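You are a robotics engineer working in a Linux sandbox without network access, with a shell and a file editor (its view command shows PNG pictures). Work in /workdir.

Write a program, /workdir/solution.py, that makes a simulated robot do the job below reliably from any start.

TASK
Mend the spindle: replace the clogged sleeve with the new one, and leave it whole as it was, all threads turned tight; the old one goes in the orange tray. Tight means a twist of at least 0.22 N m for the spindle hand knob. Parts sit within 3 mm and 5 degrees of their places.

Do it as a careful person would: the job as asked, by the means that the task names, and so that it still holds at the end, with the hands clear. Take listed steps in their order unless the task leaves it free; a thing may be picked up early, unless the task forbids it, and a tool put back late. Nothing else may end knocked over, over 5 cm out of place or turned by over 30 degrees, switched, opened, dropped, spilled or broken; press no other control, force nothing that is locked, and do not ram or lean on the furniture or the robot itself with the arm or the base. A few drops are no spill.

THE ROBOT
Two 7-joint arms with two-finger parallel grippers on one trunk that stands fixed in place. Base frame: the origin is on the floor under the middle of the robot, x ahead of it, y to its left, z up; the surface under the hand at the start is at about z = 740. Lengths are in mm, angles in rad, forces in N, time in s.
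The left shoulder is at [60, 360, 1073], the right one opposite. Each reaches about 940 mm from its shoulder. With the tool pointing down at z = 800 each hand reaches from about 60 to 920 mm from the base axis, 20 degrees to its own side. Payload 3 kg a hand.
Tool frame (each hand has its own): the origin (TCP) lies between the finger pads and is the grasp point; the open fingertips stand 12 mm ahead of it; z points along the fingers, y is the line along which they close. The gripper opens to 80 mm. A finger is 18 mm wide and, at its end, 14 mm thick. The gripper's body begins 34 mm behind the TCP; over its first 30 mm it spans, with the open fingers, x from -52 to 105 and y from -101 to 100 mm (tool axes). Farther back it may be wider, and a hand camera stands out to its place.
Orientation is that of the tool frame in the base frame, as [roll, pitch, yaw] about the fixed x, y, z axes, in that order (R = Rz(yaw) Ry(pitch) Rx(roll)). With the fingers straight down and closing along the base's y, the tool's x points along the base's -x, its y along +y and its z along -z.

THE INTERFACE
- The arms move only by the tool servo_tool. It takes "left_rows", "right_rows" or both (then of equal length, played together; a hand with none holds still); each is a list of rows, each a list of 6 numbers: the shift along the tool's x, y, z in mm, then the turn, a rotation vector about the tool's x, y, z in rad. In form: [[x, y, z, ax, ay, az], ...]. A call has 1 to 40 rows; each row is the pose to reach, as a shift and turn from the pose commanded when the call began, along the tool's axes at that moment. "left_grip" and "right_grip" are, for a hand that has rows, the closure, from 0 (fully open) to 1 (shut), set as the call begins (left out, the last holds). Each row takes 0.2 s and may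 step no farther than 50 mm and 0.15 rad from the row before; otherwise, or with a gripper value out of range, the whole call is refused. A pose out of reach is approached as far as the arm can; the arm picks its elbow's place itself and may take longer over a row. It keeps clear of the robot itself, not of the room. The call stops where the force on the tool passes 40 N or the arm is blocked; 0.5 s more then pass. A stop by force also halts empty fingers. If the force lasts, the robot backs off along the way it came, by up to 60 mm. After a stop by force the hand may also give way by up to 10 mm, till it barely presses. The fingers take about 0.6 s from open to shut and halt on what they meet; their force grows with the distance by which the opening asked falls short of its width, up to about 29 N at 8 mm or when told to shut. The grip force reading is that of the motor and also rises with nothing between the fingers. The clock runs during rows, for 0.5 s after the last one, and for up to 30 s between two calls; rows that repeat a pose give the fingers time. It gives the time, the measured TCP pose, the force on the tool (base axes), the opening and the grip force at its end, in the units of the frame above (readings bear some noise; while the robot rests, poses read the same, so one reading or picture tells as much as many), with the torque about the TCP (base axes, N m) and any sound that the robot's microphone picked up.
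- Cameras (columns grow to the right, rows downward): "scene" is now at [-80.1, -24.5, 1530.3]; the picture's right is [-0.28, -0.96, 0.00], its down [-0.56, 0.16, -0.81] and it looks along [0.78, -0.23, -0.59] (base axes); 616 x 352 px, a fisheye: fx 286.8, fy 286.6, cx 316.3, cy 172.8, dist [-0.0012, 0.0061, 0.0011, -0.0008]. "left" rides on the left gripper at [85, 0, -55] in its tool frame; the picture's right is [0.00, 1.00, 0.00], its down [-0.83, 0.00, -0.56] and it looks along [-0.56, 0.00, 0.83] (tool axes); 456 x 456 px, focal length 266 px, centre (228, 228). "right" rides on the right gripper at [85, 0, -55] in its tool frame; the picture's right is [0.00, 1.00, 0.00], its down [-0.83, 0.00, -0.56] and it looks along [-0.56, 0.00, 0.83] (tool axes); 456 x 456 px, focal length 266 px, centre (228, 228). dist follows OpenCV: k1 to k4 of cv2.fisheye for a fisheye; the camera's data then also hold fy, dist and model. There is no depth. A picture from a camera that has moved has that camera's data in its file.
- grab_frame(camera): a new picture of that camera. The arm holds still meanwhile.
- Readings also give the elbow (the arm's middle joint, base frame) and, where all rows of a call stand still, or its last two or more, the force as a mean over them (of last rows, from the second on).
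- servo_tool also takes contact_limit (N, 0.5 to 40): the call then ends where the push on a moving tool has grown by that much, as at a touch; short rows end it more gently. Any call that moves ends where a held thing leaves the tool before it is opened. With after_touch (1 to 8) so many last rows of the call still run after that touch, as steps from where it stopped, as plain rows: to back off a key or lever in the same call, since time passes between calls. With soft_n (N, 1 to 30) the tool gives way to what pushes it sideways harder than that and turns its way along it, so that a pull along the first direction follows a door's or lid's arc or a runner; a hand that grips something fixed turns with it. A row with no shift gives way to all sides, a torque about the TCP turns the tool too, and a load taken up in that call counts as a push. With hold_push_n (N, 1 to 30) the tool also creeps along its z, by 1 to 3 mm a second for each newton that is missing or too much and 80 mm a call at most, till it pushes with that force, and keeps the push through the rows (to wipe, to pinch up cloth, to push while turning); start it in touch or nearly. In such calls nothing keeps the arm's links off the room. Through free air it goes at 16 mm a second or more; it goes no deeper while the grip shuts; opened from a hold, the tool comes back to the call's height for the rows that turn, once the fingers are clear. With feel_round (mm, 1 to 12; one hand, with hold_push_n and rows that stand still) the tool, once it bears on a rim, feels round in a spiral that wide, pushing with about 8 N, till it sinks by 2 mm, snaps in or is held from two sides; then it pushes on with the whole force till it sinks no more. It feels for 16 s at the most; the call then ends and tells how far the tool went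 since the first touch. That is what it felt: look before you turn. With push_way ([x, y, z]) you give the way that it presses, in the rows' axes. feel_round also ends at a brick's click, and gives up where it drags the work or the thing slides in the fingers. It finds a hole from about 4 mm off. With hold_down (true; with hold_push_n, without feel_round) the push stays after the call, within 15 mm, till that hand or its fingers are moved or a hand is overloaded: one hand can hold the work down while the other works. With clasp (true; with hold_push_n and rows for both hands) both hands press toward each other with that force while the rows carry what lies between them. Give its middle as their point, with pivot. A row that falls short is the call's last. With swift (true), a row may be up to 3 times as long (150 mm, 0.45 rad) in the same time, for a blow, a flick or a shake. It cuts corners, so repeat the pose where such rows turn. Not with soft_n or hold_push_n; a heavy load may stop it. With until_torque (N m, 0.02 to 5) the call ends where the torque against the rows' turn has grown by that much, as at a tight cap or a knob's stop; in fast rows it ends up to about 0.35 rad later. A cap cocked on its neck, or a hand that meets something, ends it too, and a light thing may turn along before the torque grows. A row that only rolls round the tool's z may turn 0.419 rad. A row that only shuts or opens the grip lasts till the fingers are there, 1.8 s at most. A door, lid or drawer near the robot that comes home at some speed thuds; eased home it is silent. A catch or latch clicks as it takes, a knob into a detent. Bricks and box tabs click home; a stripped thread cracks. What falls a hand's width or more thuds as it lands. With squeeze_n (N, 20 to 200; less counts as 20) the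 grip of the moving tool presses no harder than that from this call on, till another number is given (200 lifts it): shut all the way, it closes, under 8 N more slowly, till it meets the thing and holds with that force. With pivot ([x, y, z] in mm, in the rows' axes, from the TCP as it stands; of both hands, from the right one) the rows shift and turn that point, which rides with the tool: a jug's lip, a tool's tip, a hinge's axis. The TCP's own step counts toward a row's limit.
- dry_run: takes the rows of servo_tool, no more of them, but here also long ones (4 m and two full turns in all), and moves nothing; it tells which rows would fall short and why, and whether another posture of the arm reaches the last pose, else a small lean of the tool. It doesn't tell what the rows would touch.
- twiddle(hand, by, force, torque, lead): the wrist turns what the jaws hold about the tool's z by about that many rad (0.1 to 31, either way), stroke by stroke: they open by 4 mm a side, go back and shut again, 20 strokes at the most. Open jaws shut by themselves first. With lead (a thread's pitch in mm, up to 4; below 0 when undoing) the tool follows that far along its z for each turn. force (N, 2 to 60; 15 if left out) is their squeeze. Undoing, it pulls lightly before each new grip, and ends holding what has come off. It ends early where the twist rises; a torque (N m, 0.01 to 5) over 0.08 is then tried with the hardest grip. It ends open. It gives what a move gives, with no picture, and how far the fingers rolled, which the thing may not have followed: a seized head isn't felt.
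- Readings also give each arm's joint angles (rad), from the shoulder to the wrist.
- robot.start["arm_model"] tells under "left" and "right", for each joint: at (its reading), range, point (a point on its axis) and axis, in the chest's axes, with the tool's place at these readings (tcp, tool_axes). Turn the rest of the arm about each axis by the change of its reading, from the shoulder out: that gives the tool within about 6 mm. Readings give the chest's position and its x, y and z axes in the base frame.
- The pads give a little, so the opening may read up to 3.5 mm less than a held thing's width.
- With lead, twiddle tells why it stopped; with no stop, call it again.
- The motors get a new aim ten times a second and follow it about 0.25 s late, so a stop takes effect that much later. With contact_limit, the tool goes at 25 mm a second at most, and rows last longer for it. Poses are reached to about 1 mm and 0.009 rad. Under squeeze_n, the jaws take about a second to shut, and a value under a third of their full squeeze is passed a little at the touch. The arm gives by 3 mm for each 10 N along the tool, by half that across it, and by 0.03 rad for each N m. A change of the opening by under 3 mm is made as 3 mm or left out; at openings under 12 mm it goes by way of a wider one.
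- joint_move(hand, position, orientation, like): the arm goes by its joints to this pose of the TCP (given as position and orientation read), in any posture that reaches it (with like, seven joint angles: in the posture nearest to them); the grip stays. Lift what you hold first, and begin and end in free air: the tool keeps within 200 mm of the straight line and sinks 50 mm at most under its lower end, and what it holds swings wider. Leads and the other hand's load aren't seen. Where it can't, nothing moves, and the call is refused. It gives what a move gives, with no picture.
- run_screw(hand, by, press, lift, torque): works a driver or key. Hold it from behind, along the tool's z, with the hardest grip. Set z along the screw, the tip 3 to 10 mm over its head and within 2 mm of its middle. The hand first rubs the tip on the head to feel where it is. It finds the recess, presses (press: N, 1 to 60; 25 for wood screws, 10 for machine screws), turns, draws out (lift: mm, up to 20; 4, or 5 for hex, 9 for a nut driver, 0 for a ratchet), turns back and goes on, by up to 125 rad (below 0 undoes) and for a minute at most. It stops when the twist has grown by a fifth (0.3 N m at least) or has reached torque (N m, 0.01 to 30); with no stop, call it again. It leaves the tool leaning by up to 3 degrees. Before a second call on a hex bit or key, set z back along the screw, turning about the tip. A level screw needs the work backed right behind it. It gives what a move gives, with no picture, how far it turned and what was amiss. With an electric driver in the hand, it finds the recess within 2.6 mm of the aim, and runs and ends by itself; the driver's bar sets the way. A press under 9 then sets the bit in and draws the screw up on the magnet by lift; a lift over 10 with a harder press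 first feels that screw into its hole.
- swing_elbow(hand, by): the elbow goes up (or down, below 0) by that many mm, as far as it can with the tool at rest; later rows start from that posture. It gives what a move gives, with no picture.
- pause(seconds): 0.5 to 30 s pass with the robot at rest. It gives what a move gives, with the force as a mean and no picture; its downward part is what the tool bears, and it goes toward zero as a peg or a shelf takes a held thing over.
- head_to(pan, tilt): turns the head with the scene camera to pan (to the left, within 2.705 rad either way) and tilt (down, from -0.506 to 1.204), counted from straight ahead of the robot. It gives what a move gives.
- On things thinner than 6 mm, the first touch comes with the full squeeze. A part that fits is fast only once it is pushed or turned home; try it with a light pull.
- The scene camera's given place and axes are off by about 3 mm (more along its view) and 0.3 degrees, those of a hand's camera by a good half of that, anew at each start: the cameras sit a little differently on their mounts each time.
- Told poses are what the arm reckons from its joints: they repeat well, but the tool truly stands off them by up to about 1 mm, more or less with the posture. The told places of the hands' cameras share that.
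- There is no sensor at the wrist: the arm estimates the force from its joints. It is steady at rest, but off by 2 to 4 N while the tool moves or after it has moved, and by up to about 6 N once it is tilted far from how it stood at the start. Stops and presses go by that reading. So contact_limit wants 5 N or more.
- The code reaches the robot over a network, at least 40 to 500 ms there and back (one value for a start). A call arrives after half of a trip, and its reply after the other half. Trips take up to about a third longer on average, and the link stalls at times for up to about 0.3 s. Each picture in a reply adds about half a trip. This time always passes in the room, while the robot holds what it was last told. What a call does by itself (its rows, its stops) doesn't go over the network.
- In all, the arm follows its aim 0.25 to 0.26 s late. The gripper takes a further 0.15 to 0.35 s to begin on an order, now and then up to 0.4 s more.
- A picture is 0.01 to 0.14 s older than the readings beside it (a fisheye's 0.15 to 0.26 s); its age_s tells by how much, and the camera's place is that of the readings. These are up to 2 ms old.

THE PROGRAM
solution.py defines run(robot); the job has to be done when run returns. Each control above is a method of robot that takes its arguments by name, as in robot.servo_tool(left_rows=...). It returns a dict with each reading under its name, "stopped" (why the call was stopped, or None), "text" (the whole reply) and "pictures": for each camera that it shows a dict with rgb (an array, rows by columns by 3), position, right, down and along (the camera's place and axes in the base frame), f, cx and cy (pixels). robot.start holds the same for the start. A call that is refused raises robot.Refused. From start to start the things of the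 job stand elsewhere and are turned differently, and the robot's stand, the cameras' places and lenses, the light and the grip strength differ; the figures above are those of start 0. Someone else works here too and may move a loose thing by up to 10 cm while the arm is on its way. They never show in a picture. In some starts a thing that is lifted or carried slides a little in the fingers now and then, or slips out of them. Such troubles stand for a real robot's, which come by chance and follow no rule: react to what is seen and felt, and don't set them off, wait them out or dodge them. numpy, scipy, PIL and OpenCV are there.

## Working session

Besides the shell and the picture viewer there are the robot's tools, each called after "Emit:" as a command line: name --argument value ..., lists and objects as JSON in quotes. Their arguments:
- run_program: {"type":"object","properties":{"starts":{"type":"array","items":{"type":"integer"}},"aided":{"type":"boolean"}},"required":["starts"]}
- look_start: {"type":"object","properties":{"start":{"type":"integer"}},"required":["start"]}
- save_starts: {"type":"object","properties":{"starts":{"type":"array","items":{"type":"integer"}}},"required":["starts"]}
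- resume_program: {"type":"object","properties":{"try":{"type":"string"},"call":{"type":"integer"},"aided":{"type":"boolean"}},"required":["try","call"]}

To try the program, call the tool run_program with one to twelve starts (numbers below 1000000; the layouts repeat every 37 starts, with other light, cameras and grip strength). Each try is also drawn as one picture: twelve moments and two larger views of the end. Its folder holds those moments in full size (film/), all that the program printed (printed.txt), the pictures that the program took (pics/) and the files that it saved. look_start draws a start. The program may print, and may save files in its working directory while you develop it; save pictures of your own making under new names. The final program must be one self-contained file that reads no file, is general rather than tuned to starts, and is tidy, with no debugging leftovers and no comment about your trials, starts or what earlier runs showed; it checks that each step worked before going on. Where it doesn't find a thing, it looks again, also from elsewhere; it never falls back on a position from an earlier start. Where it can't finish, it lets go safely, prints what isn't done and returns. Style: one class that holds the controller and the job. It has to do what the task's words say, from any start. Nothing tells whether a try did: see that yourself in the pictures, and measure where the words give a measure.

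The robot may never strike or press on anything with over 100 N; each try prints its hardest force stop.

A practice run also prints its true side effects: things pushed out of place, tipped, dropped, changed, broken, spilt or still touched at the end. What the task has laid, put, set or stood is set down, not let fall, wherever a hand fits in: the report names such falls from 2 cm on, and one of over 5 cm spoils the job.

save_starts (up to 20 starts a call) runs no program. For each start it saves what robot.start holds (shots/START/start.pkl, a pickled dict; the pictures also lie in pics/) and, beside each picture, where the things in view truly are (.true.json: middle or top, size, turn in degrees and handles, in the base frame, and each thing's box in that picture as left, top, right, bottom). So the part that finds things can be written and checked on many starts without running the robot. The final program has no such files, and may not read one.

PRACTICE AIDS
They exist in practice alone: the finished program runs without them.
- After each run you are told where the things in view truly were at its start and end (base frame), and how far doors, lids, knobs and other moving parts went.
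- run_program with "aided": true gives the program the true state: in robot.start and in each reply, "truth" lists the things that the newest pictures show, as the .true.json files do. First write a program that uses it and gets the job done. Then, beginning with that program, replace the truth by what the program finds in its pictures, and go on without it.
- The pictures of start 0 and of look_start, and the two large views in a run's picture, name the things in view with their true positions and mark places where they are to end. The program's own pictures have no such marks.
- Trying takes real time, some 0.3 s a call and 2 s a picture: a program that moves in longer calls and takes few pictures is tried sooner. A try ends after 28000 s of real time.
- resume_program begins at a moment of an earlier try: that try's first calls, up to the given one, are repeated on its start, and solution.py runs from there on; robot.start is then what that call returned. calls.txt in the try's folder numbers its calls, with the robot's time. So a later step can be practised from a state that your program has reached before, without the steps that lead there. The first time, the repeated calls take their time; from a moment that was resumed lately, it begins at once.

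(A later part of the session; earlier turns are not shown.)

```bash
cd /workdir && wc -l src/*.py && cat src/a_head.py
```

```text
  548 src/a_head.py
  854 src/b_job.py
   63 src/c_debug.py
 1465 total
"""Replace the clogged sleeve of the sanding spindle.

Lengths are in mm and angles in rad. Poses are 4 x 4 matrices in the base frame; a part's
frame sits in the middle of its foot, with z along its axis.
"""
import cv2
import numpy as np
from scipy.spatial.distance import cdist
from scipy.spatial.transform import Rotation

TABLE = 740.0
HANDS = {"left": 1, "right": -1}
DOWN = np.diag([-1.0, 1.0, -1.0, 1.0])

# Outlines (radius, height) of the round things, and each part's height on the spindle.
SLEEVE = [(22.3, 0), (25.3, 0), (25.3, 55), (22.3, 55)]
PROFILES = {
    "stand": [(0, 0), (70.8, 0), (70.8, 14.4), (26.5, 14.4), (26.5, 22.5), (21, 22.5), (21, 76),
              (20, 77), (4.7, 77), (4.7, 119), (3.9, 120), (0, 120)],
    "old sleeve": SLEEVE,
    "new sleeve": SLEEVE,
    "flange": [(5.5, 0), (26.7, 0), (26.7, 4), (13.9, 4), (13.9, 15.2), (5.5, 15.2)],
    "collar": [(5.5, 0), (10.8, 0), (10.8, 14.8), (5.5, 14.8)],
    "knob": [(0, 0), (11.5, 0), (11.5, 13.1), (19.3, 13.1), (19.9, 14.1), (19.9, 23.3), (19.3, 24.4),
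             (18.1, 25.3), (0, 25.3)],
}
SEATS = {"old sleeve": 24.0, "new sleeve": 24.0, "flange": 79.0, "collar": 94.0, "knob": 109.0}
DRUM_TOP, SHAFT_TOP, PITCH, LOBES = 77.0, 120.0, 1.5, 0.086

# How each part is held: the TCP's height over its foot, the tool's lean, and the jaws' opening.
# The sleeve is held with the hand leaning so that the palm passes beside the shaft.
GRIPS = {"old sleeve": (56.5, 0.52, 49.5), "new sleeve": (55.0, 0.52, 49.5), "flange": (17.8, 0.0, 27.4),
         "collar": (14.0, 0.0, 21.0), "knob": (22.5, 0.0, 36.8)}
SLEEVE_STOP = 81.0  # the TCP's lowest height over the table with a sleeve, the palm just off the shaft
ROLL_RANGE = 2.65
SIXTH = np.pi / 3

# Colours as ranges of log(red / green), log(green / blue) and brightness, after white balance.
COLOURS = {
    "teal": ((-0.30, -0.09), (-0.08, 0.04), (0.55, 2.0)),
    "print": ((-0.70, -0.24), (-0.10, 0.06), (0.10, 0.62)),
    "mat": ((-0.45, -0.09), (0.06, 0.30), (0.15, 0.95)),
    "red": ((0.45, 1.50), (-0.05, 0.30), (0.20, 0.95)),
    "orange": ((0.09, 0.70), (0.16, 1.20), (0.74, 2.0)),
    "dark": ((-0.09, 0.09), (-0.16, 0.04), (0.0, 0.56)),
    "white": ((-0.06, 0.08), (-0.06, 0.10), (0.62, 2.0)),
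    "metal": ((-0.07, 0.05), (-0.16, -0.01), (0.45, 2.0)),
    "tan": ((0.03, 0.22), (0.12, 0.34), (0.25, 0.90)),
    "brass": ((0.00, 0.30), (0.36, 1.50), (0.20, 2.0)),
}
# Rounds of places (x, y to the hand's own side, yaw) from which the hands look over the table.
STATIONS = ([(600, 200, 0.0), (640, 200, np.pi)], [(700, 60, -1.3), (560, 430, 0.3), (520, 60, -2.6)])
GRID_STEP = 5.0
GRID = np.stack(np.meshgrid(np.arange(200, 1250, GRID_STEP), np.arange(-700, 700, GRID_STEP),
                            indexing="ij"), -1)


# ---------------------------------------------------------------- geometry

def frame(position=(0, 0, 0), turn=(0, 0, 0)):
    pose = np.eye(4)
    pose[:3, :3] = cv2.Rodrigues(np.array(turn, float))[0]
    pose[:3, 3] = position
    return pose


def inverse(pose):
    back = np.eye(4)
    back[:3, :3] = pose[:3, :3].T
    back[:3, 3] = -pose[:3, 3] @ pose[:3, :3]
    return back


def apply(pose, points):
    return np.asarray(points, float) @ pose[:3, :3].T + pose[:3, 3]


def as_row(pose):
    """Shift and rotation vector of a pose."""
    return np.r_[pose[:3, 3], Rotation.from_matrix(pose[:3, :3]).as_rotvec()]


def raised(pose, height):
    return frame((0, 0, height)) @ pose


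def yawed(angle):
    return frame(turn=(0, 0, angle))


def lean_of(axis):
    """Rotation vector of the shortest turn from straight up to this direction."""
    side = np.hypot(axis[0], axis[1])
    if side < 1e-9:
        return np.array([0.0 if axis[2] > 0 else np.pi, 0.0, 0.0])
    return np.array([-axis[1], axis[0], 0.0]) / side * np.arctan2(side, axis[2])


def ring(radius, height, count=16):
    angle = np.arange(count) * 2 * np.pi / count
    return np.c_[radius * np.cos(angle), radius * np.sin(angle), np.full(count, float(height))]


def lattice(xs, ys, zs):
    return np.stack(np.meshgrid(xs, ys, zs, indexing="ij"), -1).reshape(-1, 3).astype(float)


def on_leaflet(across, up):
    """Points of the leaflet's sloping face in its own frame."""
    across, up = np.broadcast_arrays(across, up)
    return np.stack([across, -96 + 0.4975 * up, 0.8675 * up], -1).reshape(-1, 3)


def build_shape(name):
    """Mesh, sharp rims and filled cross-section of a round thing."""
    corners = np.array(PROFILES[name], float)
    sides = np.roll(corners, -1, 0) - corners
    lengths = np.linalg.norm(sides, axis=1)
    bends = np.sum(sides * np.roll(sides, 1, 0), 1) / (lengths * np.roll(lengths, 1))
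    outline, sharp = [], []
    for corner, side, length, bend in zip(corners, sides, lengths, bends):
        count = int(np.ceil(length / 4)) if side[1] else 1
        outline += [corner + side * i / count for i in range(count)]
        sharp += [bend < 0.75 and corner[0] > 0] + [False] * (count - 1)
    radius, height = np.array(outline).T[:, :, None]
    angle = np.arange(72) * np.pi / 36
    lobes = LOBES if name == "knob" else 0.0
    radius = radius * (1 - lobes * np.cos(6 * angle) * (radius > 15))
    mesh = np.dstack([radius * np.cos(angle), radius * np.sin(angle), height + 0 * angle])
    along = np.roll(mesh, -1, 0) - mesh
    around = np.roll(mesh, -1, 1) - mesh
    section = np.zeros((500, 320), np.uint8)
    cv2.fillPoly(section, [np.round(corners * 4 + [0, 4]).astype(np.int32)], 1)
    return {"mesh": mesh, "sharp": np.array(sharp), "lobes": lobes, "along": along,
            "around": around + np.roll(around, 1, 1),
            "normals": np.cross(around + np.roll(around, -1, 0), along),
            "section": cv2.erode(section, np.ones((5, 5), np.uint8)) > 0,
            "radius": corners[:, 0].max(), "height": corners[:, 1].max()}


SHAPES = {name: build_shape(name) for name in PROFILES}


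def middle_of(name, pose):
    return pose @ frame((0, 0, SHAPES[name]["height"] / 2))


def is_standing(pose):
    """Whether this is the pose of a part that stands upright on the table itself."""
    return pose[2, 2] > 0.99999 and abs(pose[2, 3] - TABLE) < 0.01


def is_inside(name, points):
    shape = SHAPES[name]
    radius = np.hypot(points[..., 0], points[..., 1])
    if shape["lobes"]:
        wave = np.cos(6 * np.arctan2(points[..., 1], points[..., 0]))
        radius = radius / (1 - shape["lobes"] * wave * (radius > 15))
    return shape["section"][np.clip(points[..., 2] * 4 + 4.5, 0, 499).astype(int),
                            np.clip(radius * 4 + 0.5, 0, 319).astype(int)]


# ---------------------------------------------------------------- pictures

def project(view, points, camera=None):
    local = apply(inverse(view["pose"] if camera is None else camera), points)
    sideways, depth = local[..., :2], np.maximum(local[..., 2:], 1.0)
    if view["dist"] is None:
        return view["centre"] + view["focal"] * sideways / depth
    radius = np.linalg.norm(sideways, axis=-1, keepdims=True) + 1e-9
    angle = np.arctan2(radius, depth)
    angle = angle * np.polyval([*view["dist"][::-1], 1], angle ** 2)
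    return view["centre"] + view["focal"] * sideways * angle / radius


def sample(image, pixels):
    """Values of an image at an (n, m, 2) array of pixels; zero beyond its borders."""
    return cv2.remap(image, pixels.astype(np.float32), None, cv2.INTER_LINEAR)


def white_of(rgb):
    pixels = rgb.reshape(-1, 3)[::5].astype(float)
    pale = pixels[(pixels.min(1) > 0.72 * pixels.max(1)) & (pixels.max(1) > 110)]
    unclipped = pale[pale.max(1) < 252]
    if len(unclipped) < 100:
        return np.array([225.0, 218.0, 203.0])
    unclipped = unclipped[unclipped.sum(1) >= np.median(unclipped.sum(1))]
    tint = np.median(unclipped / unclipped.mean(1, keepdims=True), 0)
    return tint * np.percentile(pale.mean(1), 70)


def make_view(picture, white):
    pose = frame(picture["position"])
    axes = np.array([picture["right"], picture["down"], picture["along"]], float).T
    pose[:3, :3] = Rotation.from_matrix(axes).as_matrix()
    image = cv2.GaussianBlur(picture["rgb"].astype(np.float32), (0, 0), 0.7)
    even = (image + 6) / (white + 6)
    even[(np.median(image, 2) > 245) & (image.min(2) > 205)] = 1.1
    chroma = [np.log(even[..., 0] / even[..., 1]), np.log(even[..., 1] / even[..., 2]), even.max(2)]
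    return {"pose": pose, "image": image, "chroma": chroma, "dist": picture.get("dist"),
            "centre": np.array([picture["cx"], picture["cy"]]) - 0.5,
            "focal": np.array([picture["f"], picture.get("fy", picture["f"])]),
            "open": np.ones(image.shape[:2], np.float32), "maps": {}}


def blank_out(view, points):
    """Mark what these points span in the picture as not to be trusted."""
    hull = cv2.convexHull(np.clip(project(view, points), -2000, 2000).astype(np.int32))
    cv2.fillConvexPoly(view["open"], hull, 0.0)
    cv2.polylines(view["open"], [hull], True, 0.0, 4)


def colour_map(view, colour):
    if colour not in view["maps"]:
        inside = [np.clip(0.5 + np.minimum(value - low, high - value) / 0.04, 0, 1)
                  for value, (low, high) in zip(view["chroma"], COLOURS[colour])]
        view["maps"][colour] = np.min(inside, 0).astype(np.float32)
    return view["maps"][colour] * view["open"]


def colour_share(views, colour, points):
    """For an (n, m, 3) array of points: the share of the views that show the colour there."""
    hits = seen = 0.0
    for view in views:
        pixels = project(view, points)
        hits = hits + sample(colour_map(view, colour), pixels)
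        seen = seen + sample(view["open"], pixels)
    return hits / (seen + 0.2 * (len(views) > 1) + 1e-3), seen


def match_pattern(views, pattern, yaws=(0.0,), allowed=True, count=1):
    """Best places on the table for a pattern of (colour, weight, points), as (score, pose)."""
    layers = {}
    for colour, _, points in pattern:
        for height in np.unique(np.round(points[:, 2] / 10) * 10):
            level = np.dstack([GRID, np.full(GRID.shape[:2], TABLE + height)])
            layers[colour, height] = np.pad(colour_share(views, colour, level)[0], 60)
    rows, columns = GRID.shape[:2]
    scores = np.zeros((len(yaws), rows, columns), np.float32)
    for score, yaw in zip(scores, yaws):
        for colour, weight, points in pattern:
            cells = np.round(apply(yawed(yaw), points)[:, :2] / GRID_STEP).astype(int) + 60
            for (i, j), height in zip(cells, np.round(points[:, 2] / 10) * 10):
                score += weight / len(points) * layers[colour, height][i:i + rows, j:j + columns]
    best = np.where(allowed, cv2.GaussianBlur(scores.max(0), (0, 0), 0.8), -1)
    found = []
    for _ in range(count):
        i, j = np.unravel_index(best.argmax(), best.shape)
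        found.append((best[i, j], frame((*GRID[i, j], TABLE), (0, 0, yaws[scores[:, i, j].argmax()]))))
        best[np.linalg.norm(GRID - GRID[i, j], axis=-1) < 30] = -1
    return found


def visible_edges(view, bodies, others=()):
    """Points on the edges that the bodies show to the camera, and their normals in the picture."""
    eye = view["pose"][:3, 3]
    points, tangents = [], []
    for name, pose in bodies:
        shape = SHAPES[name]
        mesh = shape["mesh"]
        front = np.sum(shape["normals"] * (apply(inverse(pose), eye) - mesh), -1) > 0
        below = np.roll(front, 1, 0)
        rims = ((front != below) | (shape["sharp"][:, None] & front)) & (np.hypot(*mesh.T[:2]).T > 1)
        rims[np.hypot(*mesh[:, 0, :2].T) < 12, 1::2] = False
        flanks = front != np.roll(front, 1, 1)
        points.append(apply(pose, np.r_[mesh[rims], (mesh + shape["along"] / 2)[flanks]]))
        tangents.append(np.r_[shape["around"][rims], shape["along"][flanks]] @ pose[:3, :3].T)
    points, tangents = np.concatenate(points), np.concatenate(tangents)
    sight = (eye - points) / np.linalg.norm(eye - points, axis=1, keepdims=True)
    rays = points[:, None] + sight[:, None] * np.arange(1.5, 130, 2.5)[:, None]
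    pixels = project(view, points)
    shown = sample(view["open"], pixels[None])[0] > 0.99
    for name, pose in [*bodies, *others]:
        shown &= ~is_inside(name, apply(inverse(pose), rays)).any(1)
    way = project(view, points + 0.01 * tangents) - pixels
    way /= np.linalg.norm(way, axis=1, keepdims=True) + 1e-12
    return points[shown], (way[:, ::-1] * [1, -1])[shown]


def nearest_edges(view, pixels, normals, reach):
    """Distance along each normal to the likeliest edge in the picture, and that edge's strength."""
    steps = np.arange(-reach - 1.5, reach + 1.6, 0.5)
    lines = pixels[:, None] + steps[:, None] * normals[:, None]
    beside = (normals[:, ::-1] * [1, -1])[:, None]
    values = sum(sample(view["image"], lines + beside * shift) for shift in (-1, 0, 1)) / 3
    slope = np.linalg.norm(values[:, 2:] - values[:, :-2], axis=-1)
    before, middle, after = slope[:, :-2], slope[:, 1:-1], slope[:, 2:]
    steps = steps[2:-2]
    strength = middle ** 2 / (middle ** 2 + 64) * ((middle >= before) & (middle > after))
    pick = np.arange(len(pixels)), np.argmax(strength * np.exp(-(steps / reach) ** 2), 1)
    curve = np.minimum(before[pick] - 2 * middle[pick] + after[pick], -1e-6)
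    return steps[pick[1]] + np.clip((before[pick] - after[pick]) / (4 * curve), -0.3, 0.3), strength[pick]


def slope_maps(view):
    """Edge strength across each of eight directions, blurred, stacked in one array."""
    if "slopes" not in view["maps"]:
        smooth = cv2.GaussianBlur(view["image"], (0, 0), 0.9)
        across, down = np.gradient(smooth, axis=(1, 0))
        slopes = np.array([np.sum((np.cos(a) * across + np.sin(a) * down) ** 2, -1)
                           for a in np.arange(8) * np.pi / 8])
        slopes = np.maximum(slopes - np.roll(slopes, 4, 0), 0)
        view["maps"]["slopes"] = np.array([cv2.GaussianBlur(s / (s + 50), (0, 0), 1.0) for s in slopes])
    return view["maps"]["slopes"] * view["open"]


def slide_search(views, bodies, others, reach):
    """The level shift within reach at which the bodies' edges best meet those in the pictures."""
    steps = np.linspace(-reach, reach, 2 * int(np.ceil(reach / 1.2)) + 1)
    shifts = lattice(steps, steps, [0])
    total, count = np.zeros(len(shifts)), 20
    for view in views:
        points, normals = visible_edges(view, bodies, others)
        points, normals = points[::2], normals[::2]
        slopes = slope_maps(view)
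        bins = np.round(np.arctan2(normals[:, 1], normals[:, 0]) * 8 / np.pi).astype(int) % 8
        pixels = np.round(project(view, points + shifts[:, None])).astype(int)
        pixels = np.clip(pixels, 0, np.array(slopes.shape[:0:-1]) - 1)
        total += slopes[bins, pixels[..., 1], pixels[..., 0]].sum(1)
        count += len(points)
    return total.max() / count, frame(shifts[total.argmax()])


def fit_edges(views, bodies, others, pivot, freedom, mount_freedom=(0, 0, 0, 0, 0, 0),
              reaches=(5, 4, 3, 2.5, 2, 2)):
    """Move the bodies about a pivot frame, and the camera on its mount, till the edges agree.

    The freedoms give how far each of the six coordinates may be expected to be off.
    Returns the share of edges that agree, the bodies' motion and the mount's correction.
    """
    scale = np.r_[freedom, mount_freedom].astype(float)
    free = np.flatnonzero(scale)
    state = np.zeros(12)

    def changes(values):
        values = values * scale
        return pivot @ frame(values[:3], values[3:6]) @ inverse(pivot), frame(values[6:9], values[9:])

    for reach in reaches:
        motion, mount = changes(state)
        nudges = [changes(state + 1e-3 * np.eye(12)[k]) for k in free]
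        slopes, gaps, strengths = [np.zeros((0, len(free)))], [[]], [[]]
        for told in views:
            view = {**told, "pose": told["pose"] @ mount}
            points, normals = visible_edges(view, [(n, motion @ p) for n, p in bodies], others)
            if len(points):
                pixels = project(view, points)
                gap, strength = nearest_edges(view, pixels, normals, reach)
                rest = apply(inverse(motion), points)
                moved = np.array([project(view, apply(m, rest), told["pose"] @ c) for m, c in nudges])
                slopes.append(np.sum((moved - pixels) * normals, -1).T / 1e-3)
                gaps.append(gap)
                strengths.append(strength)
        slopes, gaps, strengths = map(np.concatenate, (slopes, gaps, strengths))
        step = np.zeros(len(free))
        for width in (reach / 2, reach / 3, reach / 4):
            weights = 0.3 * strengths / (1 + ((gaps - slopes @ step) / width) ** 2)
            step = np.linalg.solve(slopes.T * weights @ slopes + np.eye(len(free)),
                                   slopes.T * weights @ gaps - state[free])
        state[free] += step
    agreed = np.sum(strengths * np.exp(-((gaps - slopes @ step) / 1.2) ** 2)) / (len(gaps) + 10)
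    return (agreed, *changes(state))


# ---------------------------------------------------------------- patterns for the wide search

def tray_pattern():
    floor = lattice(np.linspace(-45, 45, 4), np.linspace(-55, 55, 4), [4])
    rim, beyond = (np.r_[lattice([-65 - out, 65 + out], np.linspace(-60, 60, 5), [height]),
                         lattice(np.linspace(-50, 50, 5), [-75 - out, 75 + out], [height])]
                   for out, height in ((-7, 30), (12, 30)))
    return [("orange", 0.4, floor), ("orange", 0.6, rim), ("orange", -0.6, beyond)]


def leaflet_pattern():
    discs = [(125, 67, 40, 40), (-25, 46, 40, 17), (-152, 175, 34, 16)]
    circle = ring(1, 0, 12)
    inside, outside = (np.concatenate([on_leaflet(u + (a + out) * circle[:, 0], v + (b + out) * circle[:, 1])
                                       for u, v, a, b in discs]) for out in (0, 22))
    return [("print", 1.0, inside), ("print", -1.0, outside)]


def blob_pattern(colour, radius, height):
    return [(colour, 1.0, np.r_[ring(radius / 2, height, 4), ring(radius, height, 8)]),
            (colour, -1.0, ring(1.5 * radius + 18, height))]


PATTERNS = {
    "stand": [("teal", 0.8, np.r_[ring(62, 18), ring(45, 18)]), ("teal", -0.8, ring(88, 18)),
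              ("dark", 0.1, ring(6, 130, 4))],
    "tray": tray_pattern(),
    "leaflet": leaflet_pattern(),
    "new sleeve": blob_pattern("red", 24, 30),
    "old sleeve": blob_pattern("tan", 24, 30),
    "flange": blob_pattern("metal", 20, 10),
    "collar": blob_pattern("brass", 7, 10),
    "knob": blob_pattern("dark", 13, 20),
}


def resting_poses(name):
    """The ways in which a part can come to rest, with its middle over the origin."""
    radius, height = SHAPES[name]["radius"], SHAPES[name]["height"]

    def rest(level, tilt, bearing=0.0, spin=0.0):
        return frame((0, 0, level), (0, 0, bearing)) @ frame(turn=(0, tilt, 0)) @ frame(
            (0, 0, -height / 2), (0, 0, spin))

    spins = np.arange(4) * SIXTH / 4 if name == "knob" else [0.0]
    poses = [rest(height / 2 + floor, 0, 0, spin) for floor in (0, 12) for spin in spins]
    if name in ("knob", "flange"):
        poses += [rest(height / 2 + floor, np.pi, 0, spin) for floor in (0, 12) for spin in spins]
    if name == "knob":
        poses += [rest(17, 1.0, bearing) for bearing in np.arange(12) * np.pi / 6]
    elif name != "flange":
        poses += [rest(radius, np.pi / 2, bearing) for bearing in np.arange(12) * np.pi / 12]
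    if name != "knob":
        poses += [rest(height / 2 + 7, 0.31, bearing) for bearing in np.arange(8) * np.pi / 4]
    return poses


# ---------------------------------------------------------------- room for the arm

def build_clouds():
    """Points on the surface of each thing, in its own frame."""
    clouds = {name: shape["mesh"][::2, ::6].reshape(-1, 3) for name, shape in SHAPES.items()}
    clouds["stand"] = np.r_[ring(72, 16, 32), ring(50, 16), ring(27, 24), ring(22, 50, 8),
                            ring(22, DRUM_TOP, 12), ring(5, 100, 4), ring(5, SHAFT_TOP, 4)]
    clouds["tray"] = np.r_[lattice([-65, 65], np.linspace(-75, 75, 13), [35]),
                           lattice(np.linspace(-65, 65, 11), [-75, 75], [35])]
    clouds["leaflet"] = on_leaflet(np.linspace(-212, 212, 25)[:, None], np.linspace(0, 308, 18))
    clouds["parked hand"] = lattice([-55, 25, 105], np.linspace(-100, 100, 5), [-200, -120, -40, 10])
    return clouds


CLOUDS = build_clouds()


def shoulder(hand):
    return np.array([60.0, 360.0 * HANDS[hand], 1073.0])


def parking_pose(hand):
    return frame((400, 540 * HANDS[hand], 1130)) @ DOWN


def middle_yaw(hand, position):
    """The tool's yaw at which the wrist is in the middle of its range."""
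    way = position - shoulder(hand)
    return np.arctan2(way[1], way[0]) - HANDS[hand] * np.pi / 4


def split_pose(hand, tool):
    """Position, lean from upright and yaw of the tool, the yaw within the wrist's range."""
    lean = lean_of(-tool[:3, 2])
    level = frame(turn=-lean) @ tool @ DOWN
    middle = middle_yaw(hand, tool[:3, 3])
    yaw = middle + (np.arctan2(level[1, 0], level[0, 0]) - middle + np.pi) % (2 * np.pi) - np.pi
    return np.r_[tool[:3, 3], lean[:2], yaw]


def path_between(hand, start, goal, step):
    first, last = split_pose(hand, start), split_pose(hand, goal)
    change = last - first
    count = max(np.linalg.norm(change[:3]) / step, np.linalg.norm(change[3:] * [1.5, 1.5, 1]) / 0.135)
    return [frame(v[:3], (*v[3:5], 0)) @ yawed(v[5]) @ DOWN
            for v in np.linspace(first, last, int(count) + 2)[1:]]


def arm_spheres(hand, tool):
    """Centres and radii of spheres round the forearm, elbow up, and the reach left over."""
    upper, lower = 326.6, 392.8
    root, axis = shoulder(hand), tool[:3, 2]
    head = tool[:3, 3] - 207 * axis
    inward = root - head - axis * ((root - head) @ axis)
    wrist = head + 88 * inward / np.linalg.norm(inward)
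    span = np.linalg.norm(wrist - root)
    ahead = (wrist - root) / span
    up = np.array([0, 0, 1.0]) - ahead * ahead[2]
    up /= np.linalg.norm(up)
    foot = min((upper ** 2 - lower ** 2 + span ** 2) / (2 * span), upper)
    elbow = root + ahead * foot + up * np.sqrt(upper ** 2 - foot ** 2)
    back = (elbow - wrist) / np.linalg.norm(elbow - wrist)
    over = up - back * (up @ back)
    forearm = (384 * back + 82.5 * over / np.linalg.norm(over)) / lower
    aside = 70 * np.array([ahead[1], -ahead[0], 0.0])
    near = wrist + np.arange(0, 201, 40)[:, None] * forearm
    centres = np.r_[near + aside, near - aside, wrist + np.arange(0, 385, 48)[:, None] * forearm,
                    head + np.array([-50, 0, 50, 100])[:, None] * axis, [elbow]]
    return centres, np.r_[np.full(12, 50.0), np.full(13, 56.0), 65.0], upper + lower - span


def hand_boxes(opening):
    """Lower and upper corners, in the tool frame, of the body, the camera and the two fingers."""
    jaw = opening / 2
    return np.array([[(-36, -101, -60), (36, 101, -34)], [(-52, -101, -110), (52, 101, -55)],
                     [(0, -45, -110), (107, 45, -38)],
                     [(-10, jaw, -12), (10, jaw + 15, 12)], [(-10, -jaw - 15, -12), (10, -jaw, 12)],
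                     [(-13, jaw, -34), (13, jaw + 30, -12)], [(-13, -jaw - 30, -34), (13, -jaw, -12)]])


def clears_table(tool, opening):
    lows = tool[2, 3] + np.min(hand_boxes(opening) * tool[2, :3], 1).sum(1) - TABLE
    return lows.min() > 0.8 and lows[:3].min() > 5


def clearance(hand, tool, cloud, opening, load=None):
    """The least gap between the cloud and the arm, hand or load, and the reach left over."""
    centres, radii, slack = arm_spheres(hand, tool)
    gap = np.min(cdist(centres, cloud).min(1) - radii)
    local = apply(inverse(tool), cloud)
    local = local[np.linalg.norm(local, axis=1) < 260]
    boxes = hand_boxes(opening)
    if len(local):
        beyond = np.maximum(boxes[:, :1] - local, local - boxes[:, 1:])
        gap = min(gap, np.min(np.linalg.norm(np.maximum(beyond, 0), axis=-1) + np.minimum(beyond.max(-1), 0)))
        if load:
            shape, inside = SHAPES[load[0]], apply(inverse(load[1]), local)
            beyond = np.c_[np.hypot(inside[:, 0], inside[:, 1]) - shape["radius"],
                           np.abs(inside[:, 2] - shape["height"] / 2) - shape["height"] / 2]
            gap = min(gap, np.min(np.linalg.norm(np.maximum(beyond, 0), axis=1) + np.minimum(beyond.max(1), 0)))
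    if not clears_table(tool, opening):
        gap = min(gap, -10.0)
    return min(gap, np.min(centres[:, 2] - radii) - TABLE), slack


def merit(hand, tool, cloud, opening, load=None):
    """How well a pose suits the arm, up to about 60; below zero it will not do."""
    gap, slack = clearance(hand, tool, cloud, opening, load)
    parts = split_pose(hand, tool)
    twist, lean = abs(parts[5] - middle_yaw(hand, parts[:3])), np.hypot(*parts[3:5])
    if gap < 3 or slack < 1 or twist > ROLL_RANGE - 0.6 * lean:
        return min(gap, slack, 0) - 10
    return max(1.0, min(gap, 45) + 2.5 * np.sqrt(min(slack, 60)) - 1.5 * twist - 4 * lean)


def within_reach(hand, tool):
    """This pose, drawn level toward the shoulder as far as the reach demands."""
    inward = (shoulder(hand) - tool[:3, 3]) * [1, 1, 0]
    while arm_spheres(hand, tool)[2] < 2 and np.linalg.norm(inward) > 300:
        tool = frame(5 * inward / np.linalg.norm(inward)) @ tool
        inward = (shoulder(hand) - tool[:3, 3]) * [1, 1, 0]
    return tool


def tool_on_part(height, lean, spin):
    """Pose of the tool in a part's frame; at spin 0 the jaws close along the part's x."""
    return frame((0, 0, height), (0, 0, spin + np.pi / 2)) @ frame(turn=(0, lean, 0)) @ DOWN
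```

```bash
cd /workdir && sed -n 1,430p src/b_job.py
```

```text
# ---------------------------------------------------------------- the job

class SpindleJob:
    """Controller and job. One hand works at a time while the other is parked.

    A step that goes wrong raises RuntimeError; the part is then looked for and the step redone.
    """

    def __init__(self, robot):
        self.robot = robot
        self.now = robot.start
        self.hand = self.main = "left"
        self.aims = {hand: self.pose(hand) for hand in HANDS}
        self.mounts = {camera: np.eye(4) for camera in (*HANDS, "scene")}
        self.whites = {}
        self.places = {}
        self.stack = ["old sleeve", "flange", "collar", "knob"]
        self.held = self.grip = self.grip_bias = None
        self.free = self.mat = None
        self.tight_height = SEATS["knob"]

    # ------------------------------------------------------------ readings and moves

    def reading(self, name):
        return np.array(self.now[f"{self.hand}_{name}"], float)

    def pose(self, hand=None):
        hand = hand or self.hand
        turn = Rotation.from_euler("xyz", self.now[hand + "_orientation"]).as_rotvec()
        return frame(self.now[hand + "_position"], turn)

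    def twist(self):
        """The tool's yaw, counted from the middle of the wrist's range."""
        parts = split_pose(self.hand, self.pose())
        return parts[5] - middle_yaw(self.hand, parts[:3])

    def call(self, control, **arguments):
        try:
            self.now = getattr(self.robot, control)(**arguments)
        except self.robot.Refused as refusal:
            raise RuntimeError(f"a call was refused: {refusal}") from refusal
        return self.now

    def servo(self, rows, opening=None, **options):
        """Play rows from the commanded pose and keep track of it. True unless the call was stopped."""
        options[self.hand + "_rows"] = np.array(rows, float).tolist()
        if opening is not None:
            options[self.hand + "_grip"] = 1 - opening / 80
        stopped = self.call("servo_tool", **options)["stopped"]
        aim = self.aims[self.hand] @ frame(rows[-1][:3], rows[-1][3:])
        miss = as_row(inverse(aim) @ self.pose())
        give = 2.2 + 0.35 * np.linalg.norm(self.reading("force"))
        adrift = np.linalg.norm(miss[:3]) > give or np.linalg.norm(miss[3:]) > 0.05
        self.aims[self.hand] = self.pose() if stopped or adrift else aim
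        if self.held:
            if stopped:
                self.call("pause", seconds=0.8)
            if self.reading("grip_width") < 0.5 * GRIPS[self.held][2]:
                name, self.held = self.held, None
                self.places[name] = self.pose() @ self.grip
                raise RuntimeError(f"the {name} left the fingers")
        return not stopped

    def glide(self, goal, step=35.0, opening=None, **options):
        """Move in a straight line. True unless something stopped the hand."""
        path = path_between(self.hand, self.aims[self.hand], goal, step)
        while path:
            back = inverse(self.aims[self.hand])
            rows = [as_row(back @ pose) for pose in path[:38]]
            rows = rows[:20] if max(np.linalg.norm(row[3:]) for row in rows) > 2.5 else rows
            if not self.servo(rows, opening, **options):
                return False
            path = path[len(rows):] and path_between(self.hand, self.aims[self.hand], goal, step)
        return True

    def settle(self, goal):
        """Go to a pose close by and correct what the arm misses it by."""
        self.glide(goal, 12)
        for _ in range(4):
            miss = as_row(inverse(goal) @ self.pose())
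            if np.linalg.norm(miss[:3]) < 0.6 and np.linalg.norm(miss[3:5]) < 0.005:
                break
            self.aims[self.hand] = goal @ frame(0.7 * miss[:3], 0.7 * miss[3:])
            self.glide(goal, 12)

    def jaws(self, opening):
        if opening > 0:
            self.held = None
        self.servo([np.zeros(6)], opening)

    def cloud(self, without=(), hand=None):
        idle = "right" if (hand or self.hand) == "left" else "left"
        things = {**self.places, "parked hand": parking_pose(idle)}
        return np.concatenate([apply(pose, CLOUDS[name]) for name, pose in things.items()
                               if name != self.held and name not in without])

    def travel(self, goal, opening=None):
        """Move to a pose by the lowest way that keeps arm, hand and load clear of everything."""
        hand, start, cloud = self.hand, self.aims[self.hand], self.cloud()
        load = (self.held, self.grip) if self.held else None
        width = GRIPS[self.held][2] if self.held else 80
        ends = [(end[:3, 3], clearance(hand, end, cloud, width, load)[0]) for end in (start, goal)]

        def spare(pose):
            needed = min(30, *(gap + 0.25 * np.linalg.norm(pose[:3, 3] - end) for end, gap in ends))
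            return clearance(hand, pose, cloud, width, load)[0] - needed + 3

        routes = []
        lowest = max(start[2, 3], goal[2, 3]) if self.held else max(min(start[2, 3], goal[2, 3]), TABLE + 95)
        for level in np.arange(min(lowest, 1160), 1161, 25):
            stops = [within_reach(hand, raised(end, max(0, level - end[2, 3]))) for end in (start, goal)]
            stops = [start, *stops, goal]
            worst = min(spare(pose) for a, b in zip(stops, stops[1:]) for pose in path_between(hand, a, b, 15))
            routes.append((min(worst, 0), -level, stops))
            if worst >= 0:
                break
        stops = max(routes, key=lambda route: route[:2])[2]
        for before, stop in zip(stops, stops[1:]):
            if not np.allclose(before, stop, atol=1e-3) and not self.glide(stop, 25 if load else 40, opening):
                raise RuntimeError("the arm met something on its way")
        if np.linalg.norm(self.pose()[:3, 3] - goal[:3, 3]) > 10:
            raise RuntimeError("the arm fell short")

    def use(self, hand):
        if hand != self.hand:
            self.travel(parking_pose(self.hand))
            self.hand = hand

    # ------------------------------------------------------------ looking

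    def look(self, camera=None, at_load=False):
        camera = camera or self.hand
        picture = self.call("grab_frame", camera=camera)["pictures"][camera]
        if camera not in self.whites:
            self.whites[camera] = white_of(picture["rgb"])
        view = make_view(picture, self.whites[camera])
        view["pose"] = view["pose"] @ self.mounts[camera]
        view["open"][[0, -1]] = view["open"][:, [0, -1]] = 0
        if camera in HANDS:
            view["open"][-16:] = 0
            jaw = self.reading("grip_width") / 2
            for side in (-1, 1):
                pad = lattice([-9, 9], side * (jaw + np.array([1, 15])), [-10, 10])
                shank = np.r_[lattice([-11, 11], side * (jaw + np.array([4, 18])), [0]),
                              lattice([-14, 14], side * (jaw + np.array([5, 42])), [-45])]
                blank_out(view, apply(self.pose(), pad))
                blank_out(view, apply(self.pose(), shank))
            if self.held and not at_load:
                blank_out(view, apply(self.pose() @ self.grip, CLOUDS[self.held]))
        return view

    def bodies(self, without=()):
        return [(name, pose) for name, pose in self.places.items()
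                if name in SHAPES and name != self.held and name not in without]

    def survey(self, stations):
        """Views of the table from high up by both hands, and one by the head."""
        views = []
        for hand in sorted(HANDS, key=lambda hand: hand != self.hand):
            self.use(hand)
            for x, y, yaw in stations:
                self.travel(frame((x, y * HANDS[hand], 1130), (0, 0, yaw * HANDS[hand])) @ DOWN, 80)
                views.append(self.look())
        self.travel(parking_pose(self.hand))
        self.call("head_to", pan=0.0, tilt=0.85)
        return views + [self.look("scene")]

    def likely_places(self, name, views, count=1):
        """Where these views show the thing's colours, the likeliest place first."""
        yaws = {"tray": np.arange(36) * np.pi / 36, "leaflet": np.arange(120) * np.pi / 60}.get(name, [0.0])
        reach = np.min([np.linalg.norm(GRID - shoulder(hand)[:2], axis=-1) for hand in HANDS], 0)
        allowed = reach < (1200 if name == "leaflet" else 960)
        if name in SEATS and "leaflet" in self.places:
            local = apply(inverse(self.places["leaflet"]), np.dstack([GRID, 0 * reach]))
            allowed &= (np.abs(local[..., 0]) > 215) | (local[..., 1] < -96) | (local[..., 1] > 400)
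        least = {"stand": 0.35, "tray": 0.4, "leaflet": 0.24}.get(name, 0.08)
        return [pose for score, pose in match_pattern(views, PATTERNS[name], yaws, allowed, count)
                if score > least]

    def find_things(self):
        """Find the stand, the tray, the new sleeve and the leaflet, and the room on the table."""
        views = []
        for stations in STATIONS:
            views += self.survey(stations)
            for name in ("leaflet", "stand", "tray", "new sleeve"):
                for pose in self.likely_places(name, views):
                    self.places[name] = pose
            if len(self.places) == 4:
                break
        for name in ("stand", "tray", "new sleeve"):
            if name not in self.places:
                raise RuntimeError(f"the {name} was not found")
        self.move_spindle(self.places["stand"])
        for view in views:
            for name in ("stand", "leaflet"):
                if name in self.places:
                    blank_out(view, apply(self.places[name], CLOUDS[name]))
        level = np.dstack([GRID, np.full(GRID.shape[:2], TABLE)])
        mat, bare = (colour_share(views, colour, level)[0] for colour in ("mat", "white"))
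        _, patches = cv2.connectedComponents((cv2.blur(mat + bare, (2, 2)) > 0.5).astype(np.uint8), None, 4)
        near = np.linalg.norm(GRID - self.places["stand"][:2, 3], axis=-1) < 200
        table = patches == np.argmax(np.bincount(patches[near], minlength=2)[1:]) + 1
        self.free, self.mat = (cv2.distanceTransform(area.astype(np.uint8), cv2.DIST_L2, 5) * GRID_STEP
                               for area in (table, table & (mat > bare)))

    def views_of(self, point, height=170.0):
        """Two close views of a point on the table, some way apart."""
        options = []
        for hand in HANDS:
            cloud = self.cloud(hand=hand)
            for level in (height, height + 80, height + 200):
                for yaw in np.arange(8) * np.pi / 4:
                    above = frame((*point[:2], TABLE + level), (0, 0, yaw)) @ DOWN
                    wanted = [above @ frame((0, side, 0)) for side in (-45, 45)]
                    pair = [within_reach(hand, pose) for pose in wanted]
                    rating = min(merit(hand, pose, cloud, 80) - 0.3 * np.linalg.norm(pose - ideal)
                                 for pose, ideal in zip(pair, wanted))
                    options.append((rating - 0.1 * level + 8 * (hand == self.hand), hand, pair))
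        _, hand, pair = max(options, key=lambda option: option[0])
        self.use(hand)
        views = []
        for pose in pair:
            self.travel(pose, 80)
            views.append(self.look())
        return views

    def shows_colour(self, name, pose, views):
        """Whether the part's outer wall has its own colour where the cameras see it."""
        shape = SHAPES[name]
        points = apply(pose, ring(shape["radius"] - 1, shape["height"] * (0.25 if name == "flange" else 0.7), 24))
        share = colour_share(views, PATTERNS[name][0][0], points[None])[0][0]
        return name == "flange" or np.sort(share)[-5] > 0.25

    def locate(self, name, point, views, reach=22):
        """Fit the part, however it may rest, near a point. True if it is there."""
        others, trials = self.bodies([name]), []
        for rest in resting_poses(name):
            pose = frame((*point[:2], TABLE)) @ rest
            score, shift = slide_search(views, [(name, pose)], others, reach)
            trials.append((score, shift @ pose))
        fits = []
        for _, pose in sorted(trials, key=lambda trial: -trial[0])[:5]:
            agreed, motion, _ = fit_edges(views, [(name, pose)], others, middle_of(name, pose),
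                                          (6, 6, 6, 0.2, 0.2, 0.3 * (name == "knob")))
            fits.append((agreed, motion @ pose))
        agreed, pose = max(fits, key=lambda fit: fit[0])
        if agreed < 0.5 or not self.shows_colour(name, pose, views):
            return False
        if pose[2, 2] > 0.997 and abs(pose[2, 3] - TABLE) < 3:
            pose = frame((*pose[:2, 3], TABLE), (0, 0, np.arctan2(pose[1, 0], pose[0, 0])))
        self.places[name] = pose
        return True

    def search(self, name):
        """Find a part anew: first where it was last, then round there, then all over the table."""
        last = middle_of(name, self.places.pop(name, self.places["stand"]))[:3, 3]
        views = self.views_of(last)
        if self.locate(name, last, views):
            return
        tried = []
        for stations in (None, *STATIONS):
            views = views + self.survey(stations) if stations else self.views_of(last, 300)
            for place in self.likely_places(name, views, 3):
                point = place[:3, 3]
                if all(np.linalg.norm(point - other) > 15 for other in tried):
                    tried.append(point)
                    if self.locate(name, point, self.views_of(point)):
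                        return
        raise LookupError(f"the {name} was not found")

    def sight_part(self, name, view, reach=10):
        """Bring the known pose of a loose part up to date. Returns how far off it was."""
        pose, others = self.places[name], self.bodies([name])
        shift = slide_search([view], [(name, pose)], others, reach)[1]
        loose = 0.0 if is_standing(pose) else 1.0
        freedom = (3, 3, 0.5 * loose, 0.02 * loose, 0.02 * loose, 0.2 * (name == "knob"))
        agreed, motion, _ = fit_edges([view], [(name, shift @ pose)], others,
                                      middle_of(name, shift @ pose), freedom)
        if agreed < 0.45:
            raise RuntimeError(f"the {name} is not where it was")
        self.places[name] = motion @ shift @ pose
        return np.linalg.norm(self.places[name][:3, 3] - pose[:3, 3])

    def move_spindle(self, stand):
        """Note the stand's pose; the parts on it follow."""
        motion = stand @ inverse(self.places["stand"])
        self.places["stand"] = stand
        for name in self.stack:
            known = self.places.get(name)
            self.places[name] = raised(stand, SEATS[name]) if known is None else motion @ known

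    def sight_spindle(self, view, reach=8):
        """Bring the spindle's place up to date. Returns how far off it was."""
        before = self.places["stand"]
        spindle = [(name, self.places[name]) for name in ("stand", *self.stack) if name != self.held]
        shift = slide_search([view], spindle, [], reach)[1]
        spindle = [(name, shift @ pose) for name, pose in spindle]
        agreed, motion, _ = fit_edges([view], spindle, [], shift @ before, (3, 3, 0, 0, 0, 0))
        if agreed < 0.45:
            raise RuntimeError("the spindle is not as it was")
        self.move_spindle(motion @ shift @ before)
        return np.linalg.norm(self.places["stand"][:3, 3] - before[:3, 3])

    def sight_seated(self, name, view):
        """Measure a part that should be on the spindle. Returns its height over its seat, or None."""
        pose, others = self.places[name], self.bodies([name])
        sideways, spin = (0.3, 0.3) if name == "knob" else (1.5, 0.0)
        starts = [pose]
        if name == "knob":
            starts = [raised(pose, rise) @ yawed(turn) for rise in (-2, 0, 2) for turn in np.arange(8) * SIXTH / 8]
        pose = max(starts, key=lambda start: slide_search([view], [(name, start)], others, 0)[0])
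        agreed, motion, _ = fit_edges([view], [(name, pose)], others, pose, (sideways, sideways, 2, 0, 0, spin))
        pose = motion @ pose
        offset = pose[:3, 3] - self.places["stand"][:3, 3]
        if agreed < 0.4 or np.hypot(*offset[:2]) > 2.5:
            return None
        self.places[name] = pose
        return offset[2] - SEATS[name]

    def sight_load(self, view):
        """Fit the held part in the fingers, where it can shift and swing. Returns the fit and its pose."""
        tool, fits = self.pose(), []
        seen = tool @ self.grip_bias @ self.grip
        for slip, swing in ((0, 0), (4, 0), (8, 0), (2, 0.2), (2, -0.2)):
            start = raised(tool @ frame(turn=(0, swing, 0)) @ inverse(tool) @ seen, -slip)
            agreed, motion, _ = fit_edges([view], [(self.held, start)], [], tool, (3, 0.5, 3, 0.003, 0.1, 0))
            fits.append((agreed, inverse(tool) @ motion @ start))
            if agreed > 0.62:
                break
        return max(fits, key=lambda fit: fit[0])

    def check_load(self):
        """Look whether the held part has slid in the fingers and allow for it. True if it has."""
        agreed, seen = self.sight_load(self.look(at_load=True))
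        if agreed < 0.3:
            raise RuntimeError(f"the {self.held} does not sit in the fingers as it should")
        grip = inverse(self.grip_bias) @ seen
        change = as_row(inverse(self.grip) @ grip)
        slid = np.linalg.norm(change[:3]) > 1.0 or np.linalg.norm(change[3:]) > 0.035
        if slid:
            self.grip = grip
        return slid

    def calibrate(self):
        """Choose the hand for the spindle; measure the spindle and that hand's camera from all round."""
        for _ in range(3):
            stand = self.places["stand"]
            ratings = {hand: min(merit(hand, raised(stand, height) @ yawed(middle_yaw(hand, stand[:3, 3])) @ DOWN,
                                       self.cloud(["stand", *self.stack], hand), 80) for height in (95, 150))
                       + 0.02 * HANDS[hand] * stand[1, 3] for hand in HANDS}
            self.main = max(ratings, key=ratings.get)
            self.use(self.main)
            middle, views = middle_yaw(self.hand, stand[:3, 3]), []
            for height, twist in ((190, 0.8), (190, 2.3), (190, -0.8), (190, -2.3), (162, -2.3), (162, 0.8)):
                above = within_reach(self.hand, frame((*stand[:2, 3], TABLE + height), (0, 0, middle + twist)) @ DOWN)
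                self.travel(above, 80)
                views.append(self.look())
                if len(views) == 1 and not self.spindle_in(views[0], 20):
                    break
            if len(views) > 1 and self.fit_mount(views):
                return
            self.search_spindle()
        raise RuntimeError("the spindle could not be measured")

    def spindle_in(self, view, reach):
        spindle = [(name, self.places[name]) for name in ("stand", *self.stack) if name != "knob"]
        return slide_search([view], spindle, [], reach)[0] > 0.3

    def fit_mount(self, views):
        """Fit the spindle's place and the camera's mount to views from all round. True if they agree."""
        spindle = [(name, self.places[name]) for name in ("stand", *self.stack) if name != "knob"]
        shifts = np.concatenate([slide_search([view], spindle, [], 20)[1][:2, 3] for view in views[:4]])
        effects = np.concatenate([np.c_[np.eye(2), -view["pose"][:2, :2]] for view in views[:4]])
        guess = np.linalg.lstsq(effects, shifts, rcond=None)[0]
        stand, first = frame((*guess[:2], 0)) @ self.places["stand"], frame((*guess[2:], 0))
        views = [{**view, "pose": view["pose"] @ first} for view in views]
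        stand = max((stand @ yawed(turn) for turn in np.arange(12) * SIXTH / 12), key=lambda pose: slide_search(
            views[:4], [("knob", raised(pose, SEATS["knob"]))], [], 1.2)[0])
        spindle = [(name, raised(stand, SEATS.get(name, 0))) for name in ("stand", *self.stack)]
        agreed, motion, mount = fit_edges(views, spindle, [], stand, (3, 3, 0, 0, 0, 0.2),
                                          (2, 2, 2, 0.003, 0.003, 0.003))
        if agreed < 0.55:
            return False
        self.places.update({name: motion @ pose for name, pose in spindle})
        self.mounts[self.hand] = self.mounts[self.hand] @ first @ mount
        return True

    def search_spindle(self):
        """Find the stand anew, from above where it was and then all over the table."""
        for stations in (None, *STATIONS):
            views = self.survey(stations) if stations else self.views_of(self.places["stand"][:3, 3], 300)
            for pose in self.likely_places("stand", views):
                self.move_spindle(frame(pose[:3, 3] - self.places["stand"][:3, 3]) @ self.places["stand"])
                return
        raise LookupError("the stand was not found")

    def search_tray(self):
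        for stations in (None, *STATIONS):
            views = self.survey(stations) if stations else self.views_of(self.places["tray"][:3, 3], 300)
            for pose in self.likely_places("tray", views):
                self.places["tray"] = pose
                return
        raise LookupError("the tray was not found")

    # ------------------------------------------------------------ choosing grips and places

    def best_grip(self, hand, name, pose, exact, without=()):
        """The best way for a hand to take a part at this pose, as (merit, part's pose in the tool).

        An exact grip is the one with which the part comes off the spindle or goes on it.
        """
        cloud = self.cloud([name, *without], hand)
        holds = [GRIPS[name][:2]]
        if not exact:
            top = SHAPES[name]["height"]
            holds += [(top - depth, lean) for depth in (1, 5, 11) if depth < top / 4 + 2
                      for lean in (0, 0.3, -0.3, 0.55, 0.8, 1.0)]
        ends = [np.eye(4)]
        if pose[2, 2] < 0.5 and name not in ("knob", "flange"):
            ends.append(frame((0, 0, SHAPES[name]["height"]), (0, np.pi, 0)))
        spins = np.arange(6) * SIXTH if name == "knob" else np.arange(12) * np.pi / 6
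        options = [(-np.inf, None, None)]
        for height, lean in holds:
            if clears_table(raised(tool_on_part(height, lean, 0), TABLE), 80):
                for end in ends:
                    for spin in spins:
                        hold = tool_on_part(height, lean, spin)
                        rating = merit(hand, pose @ end @ hold, cloud, 80) - 0.3 * height
```

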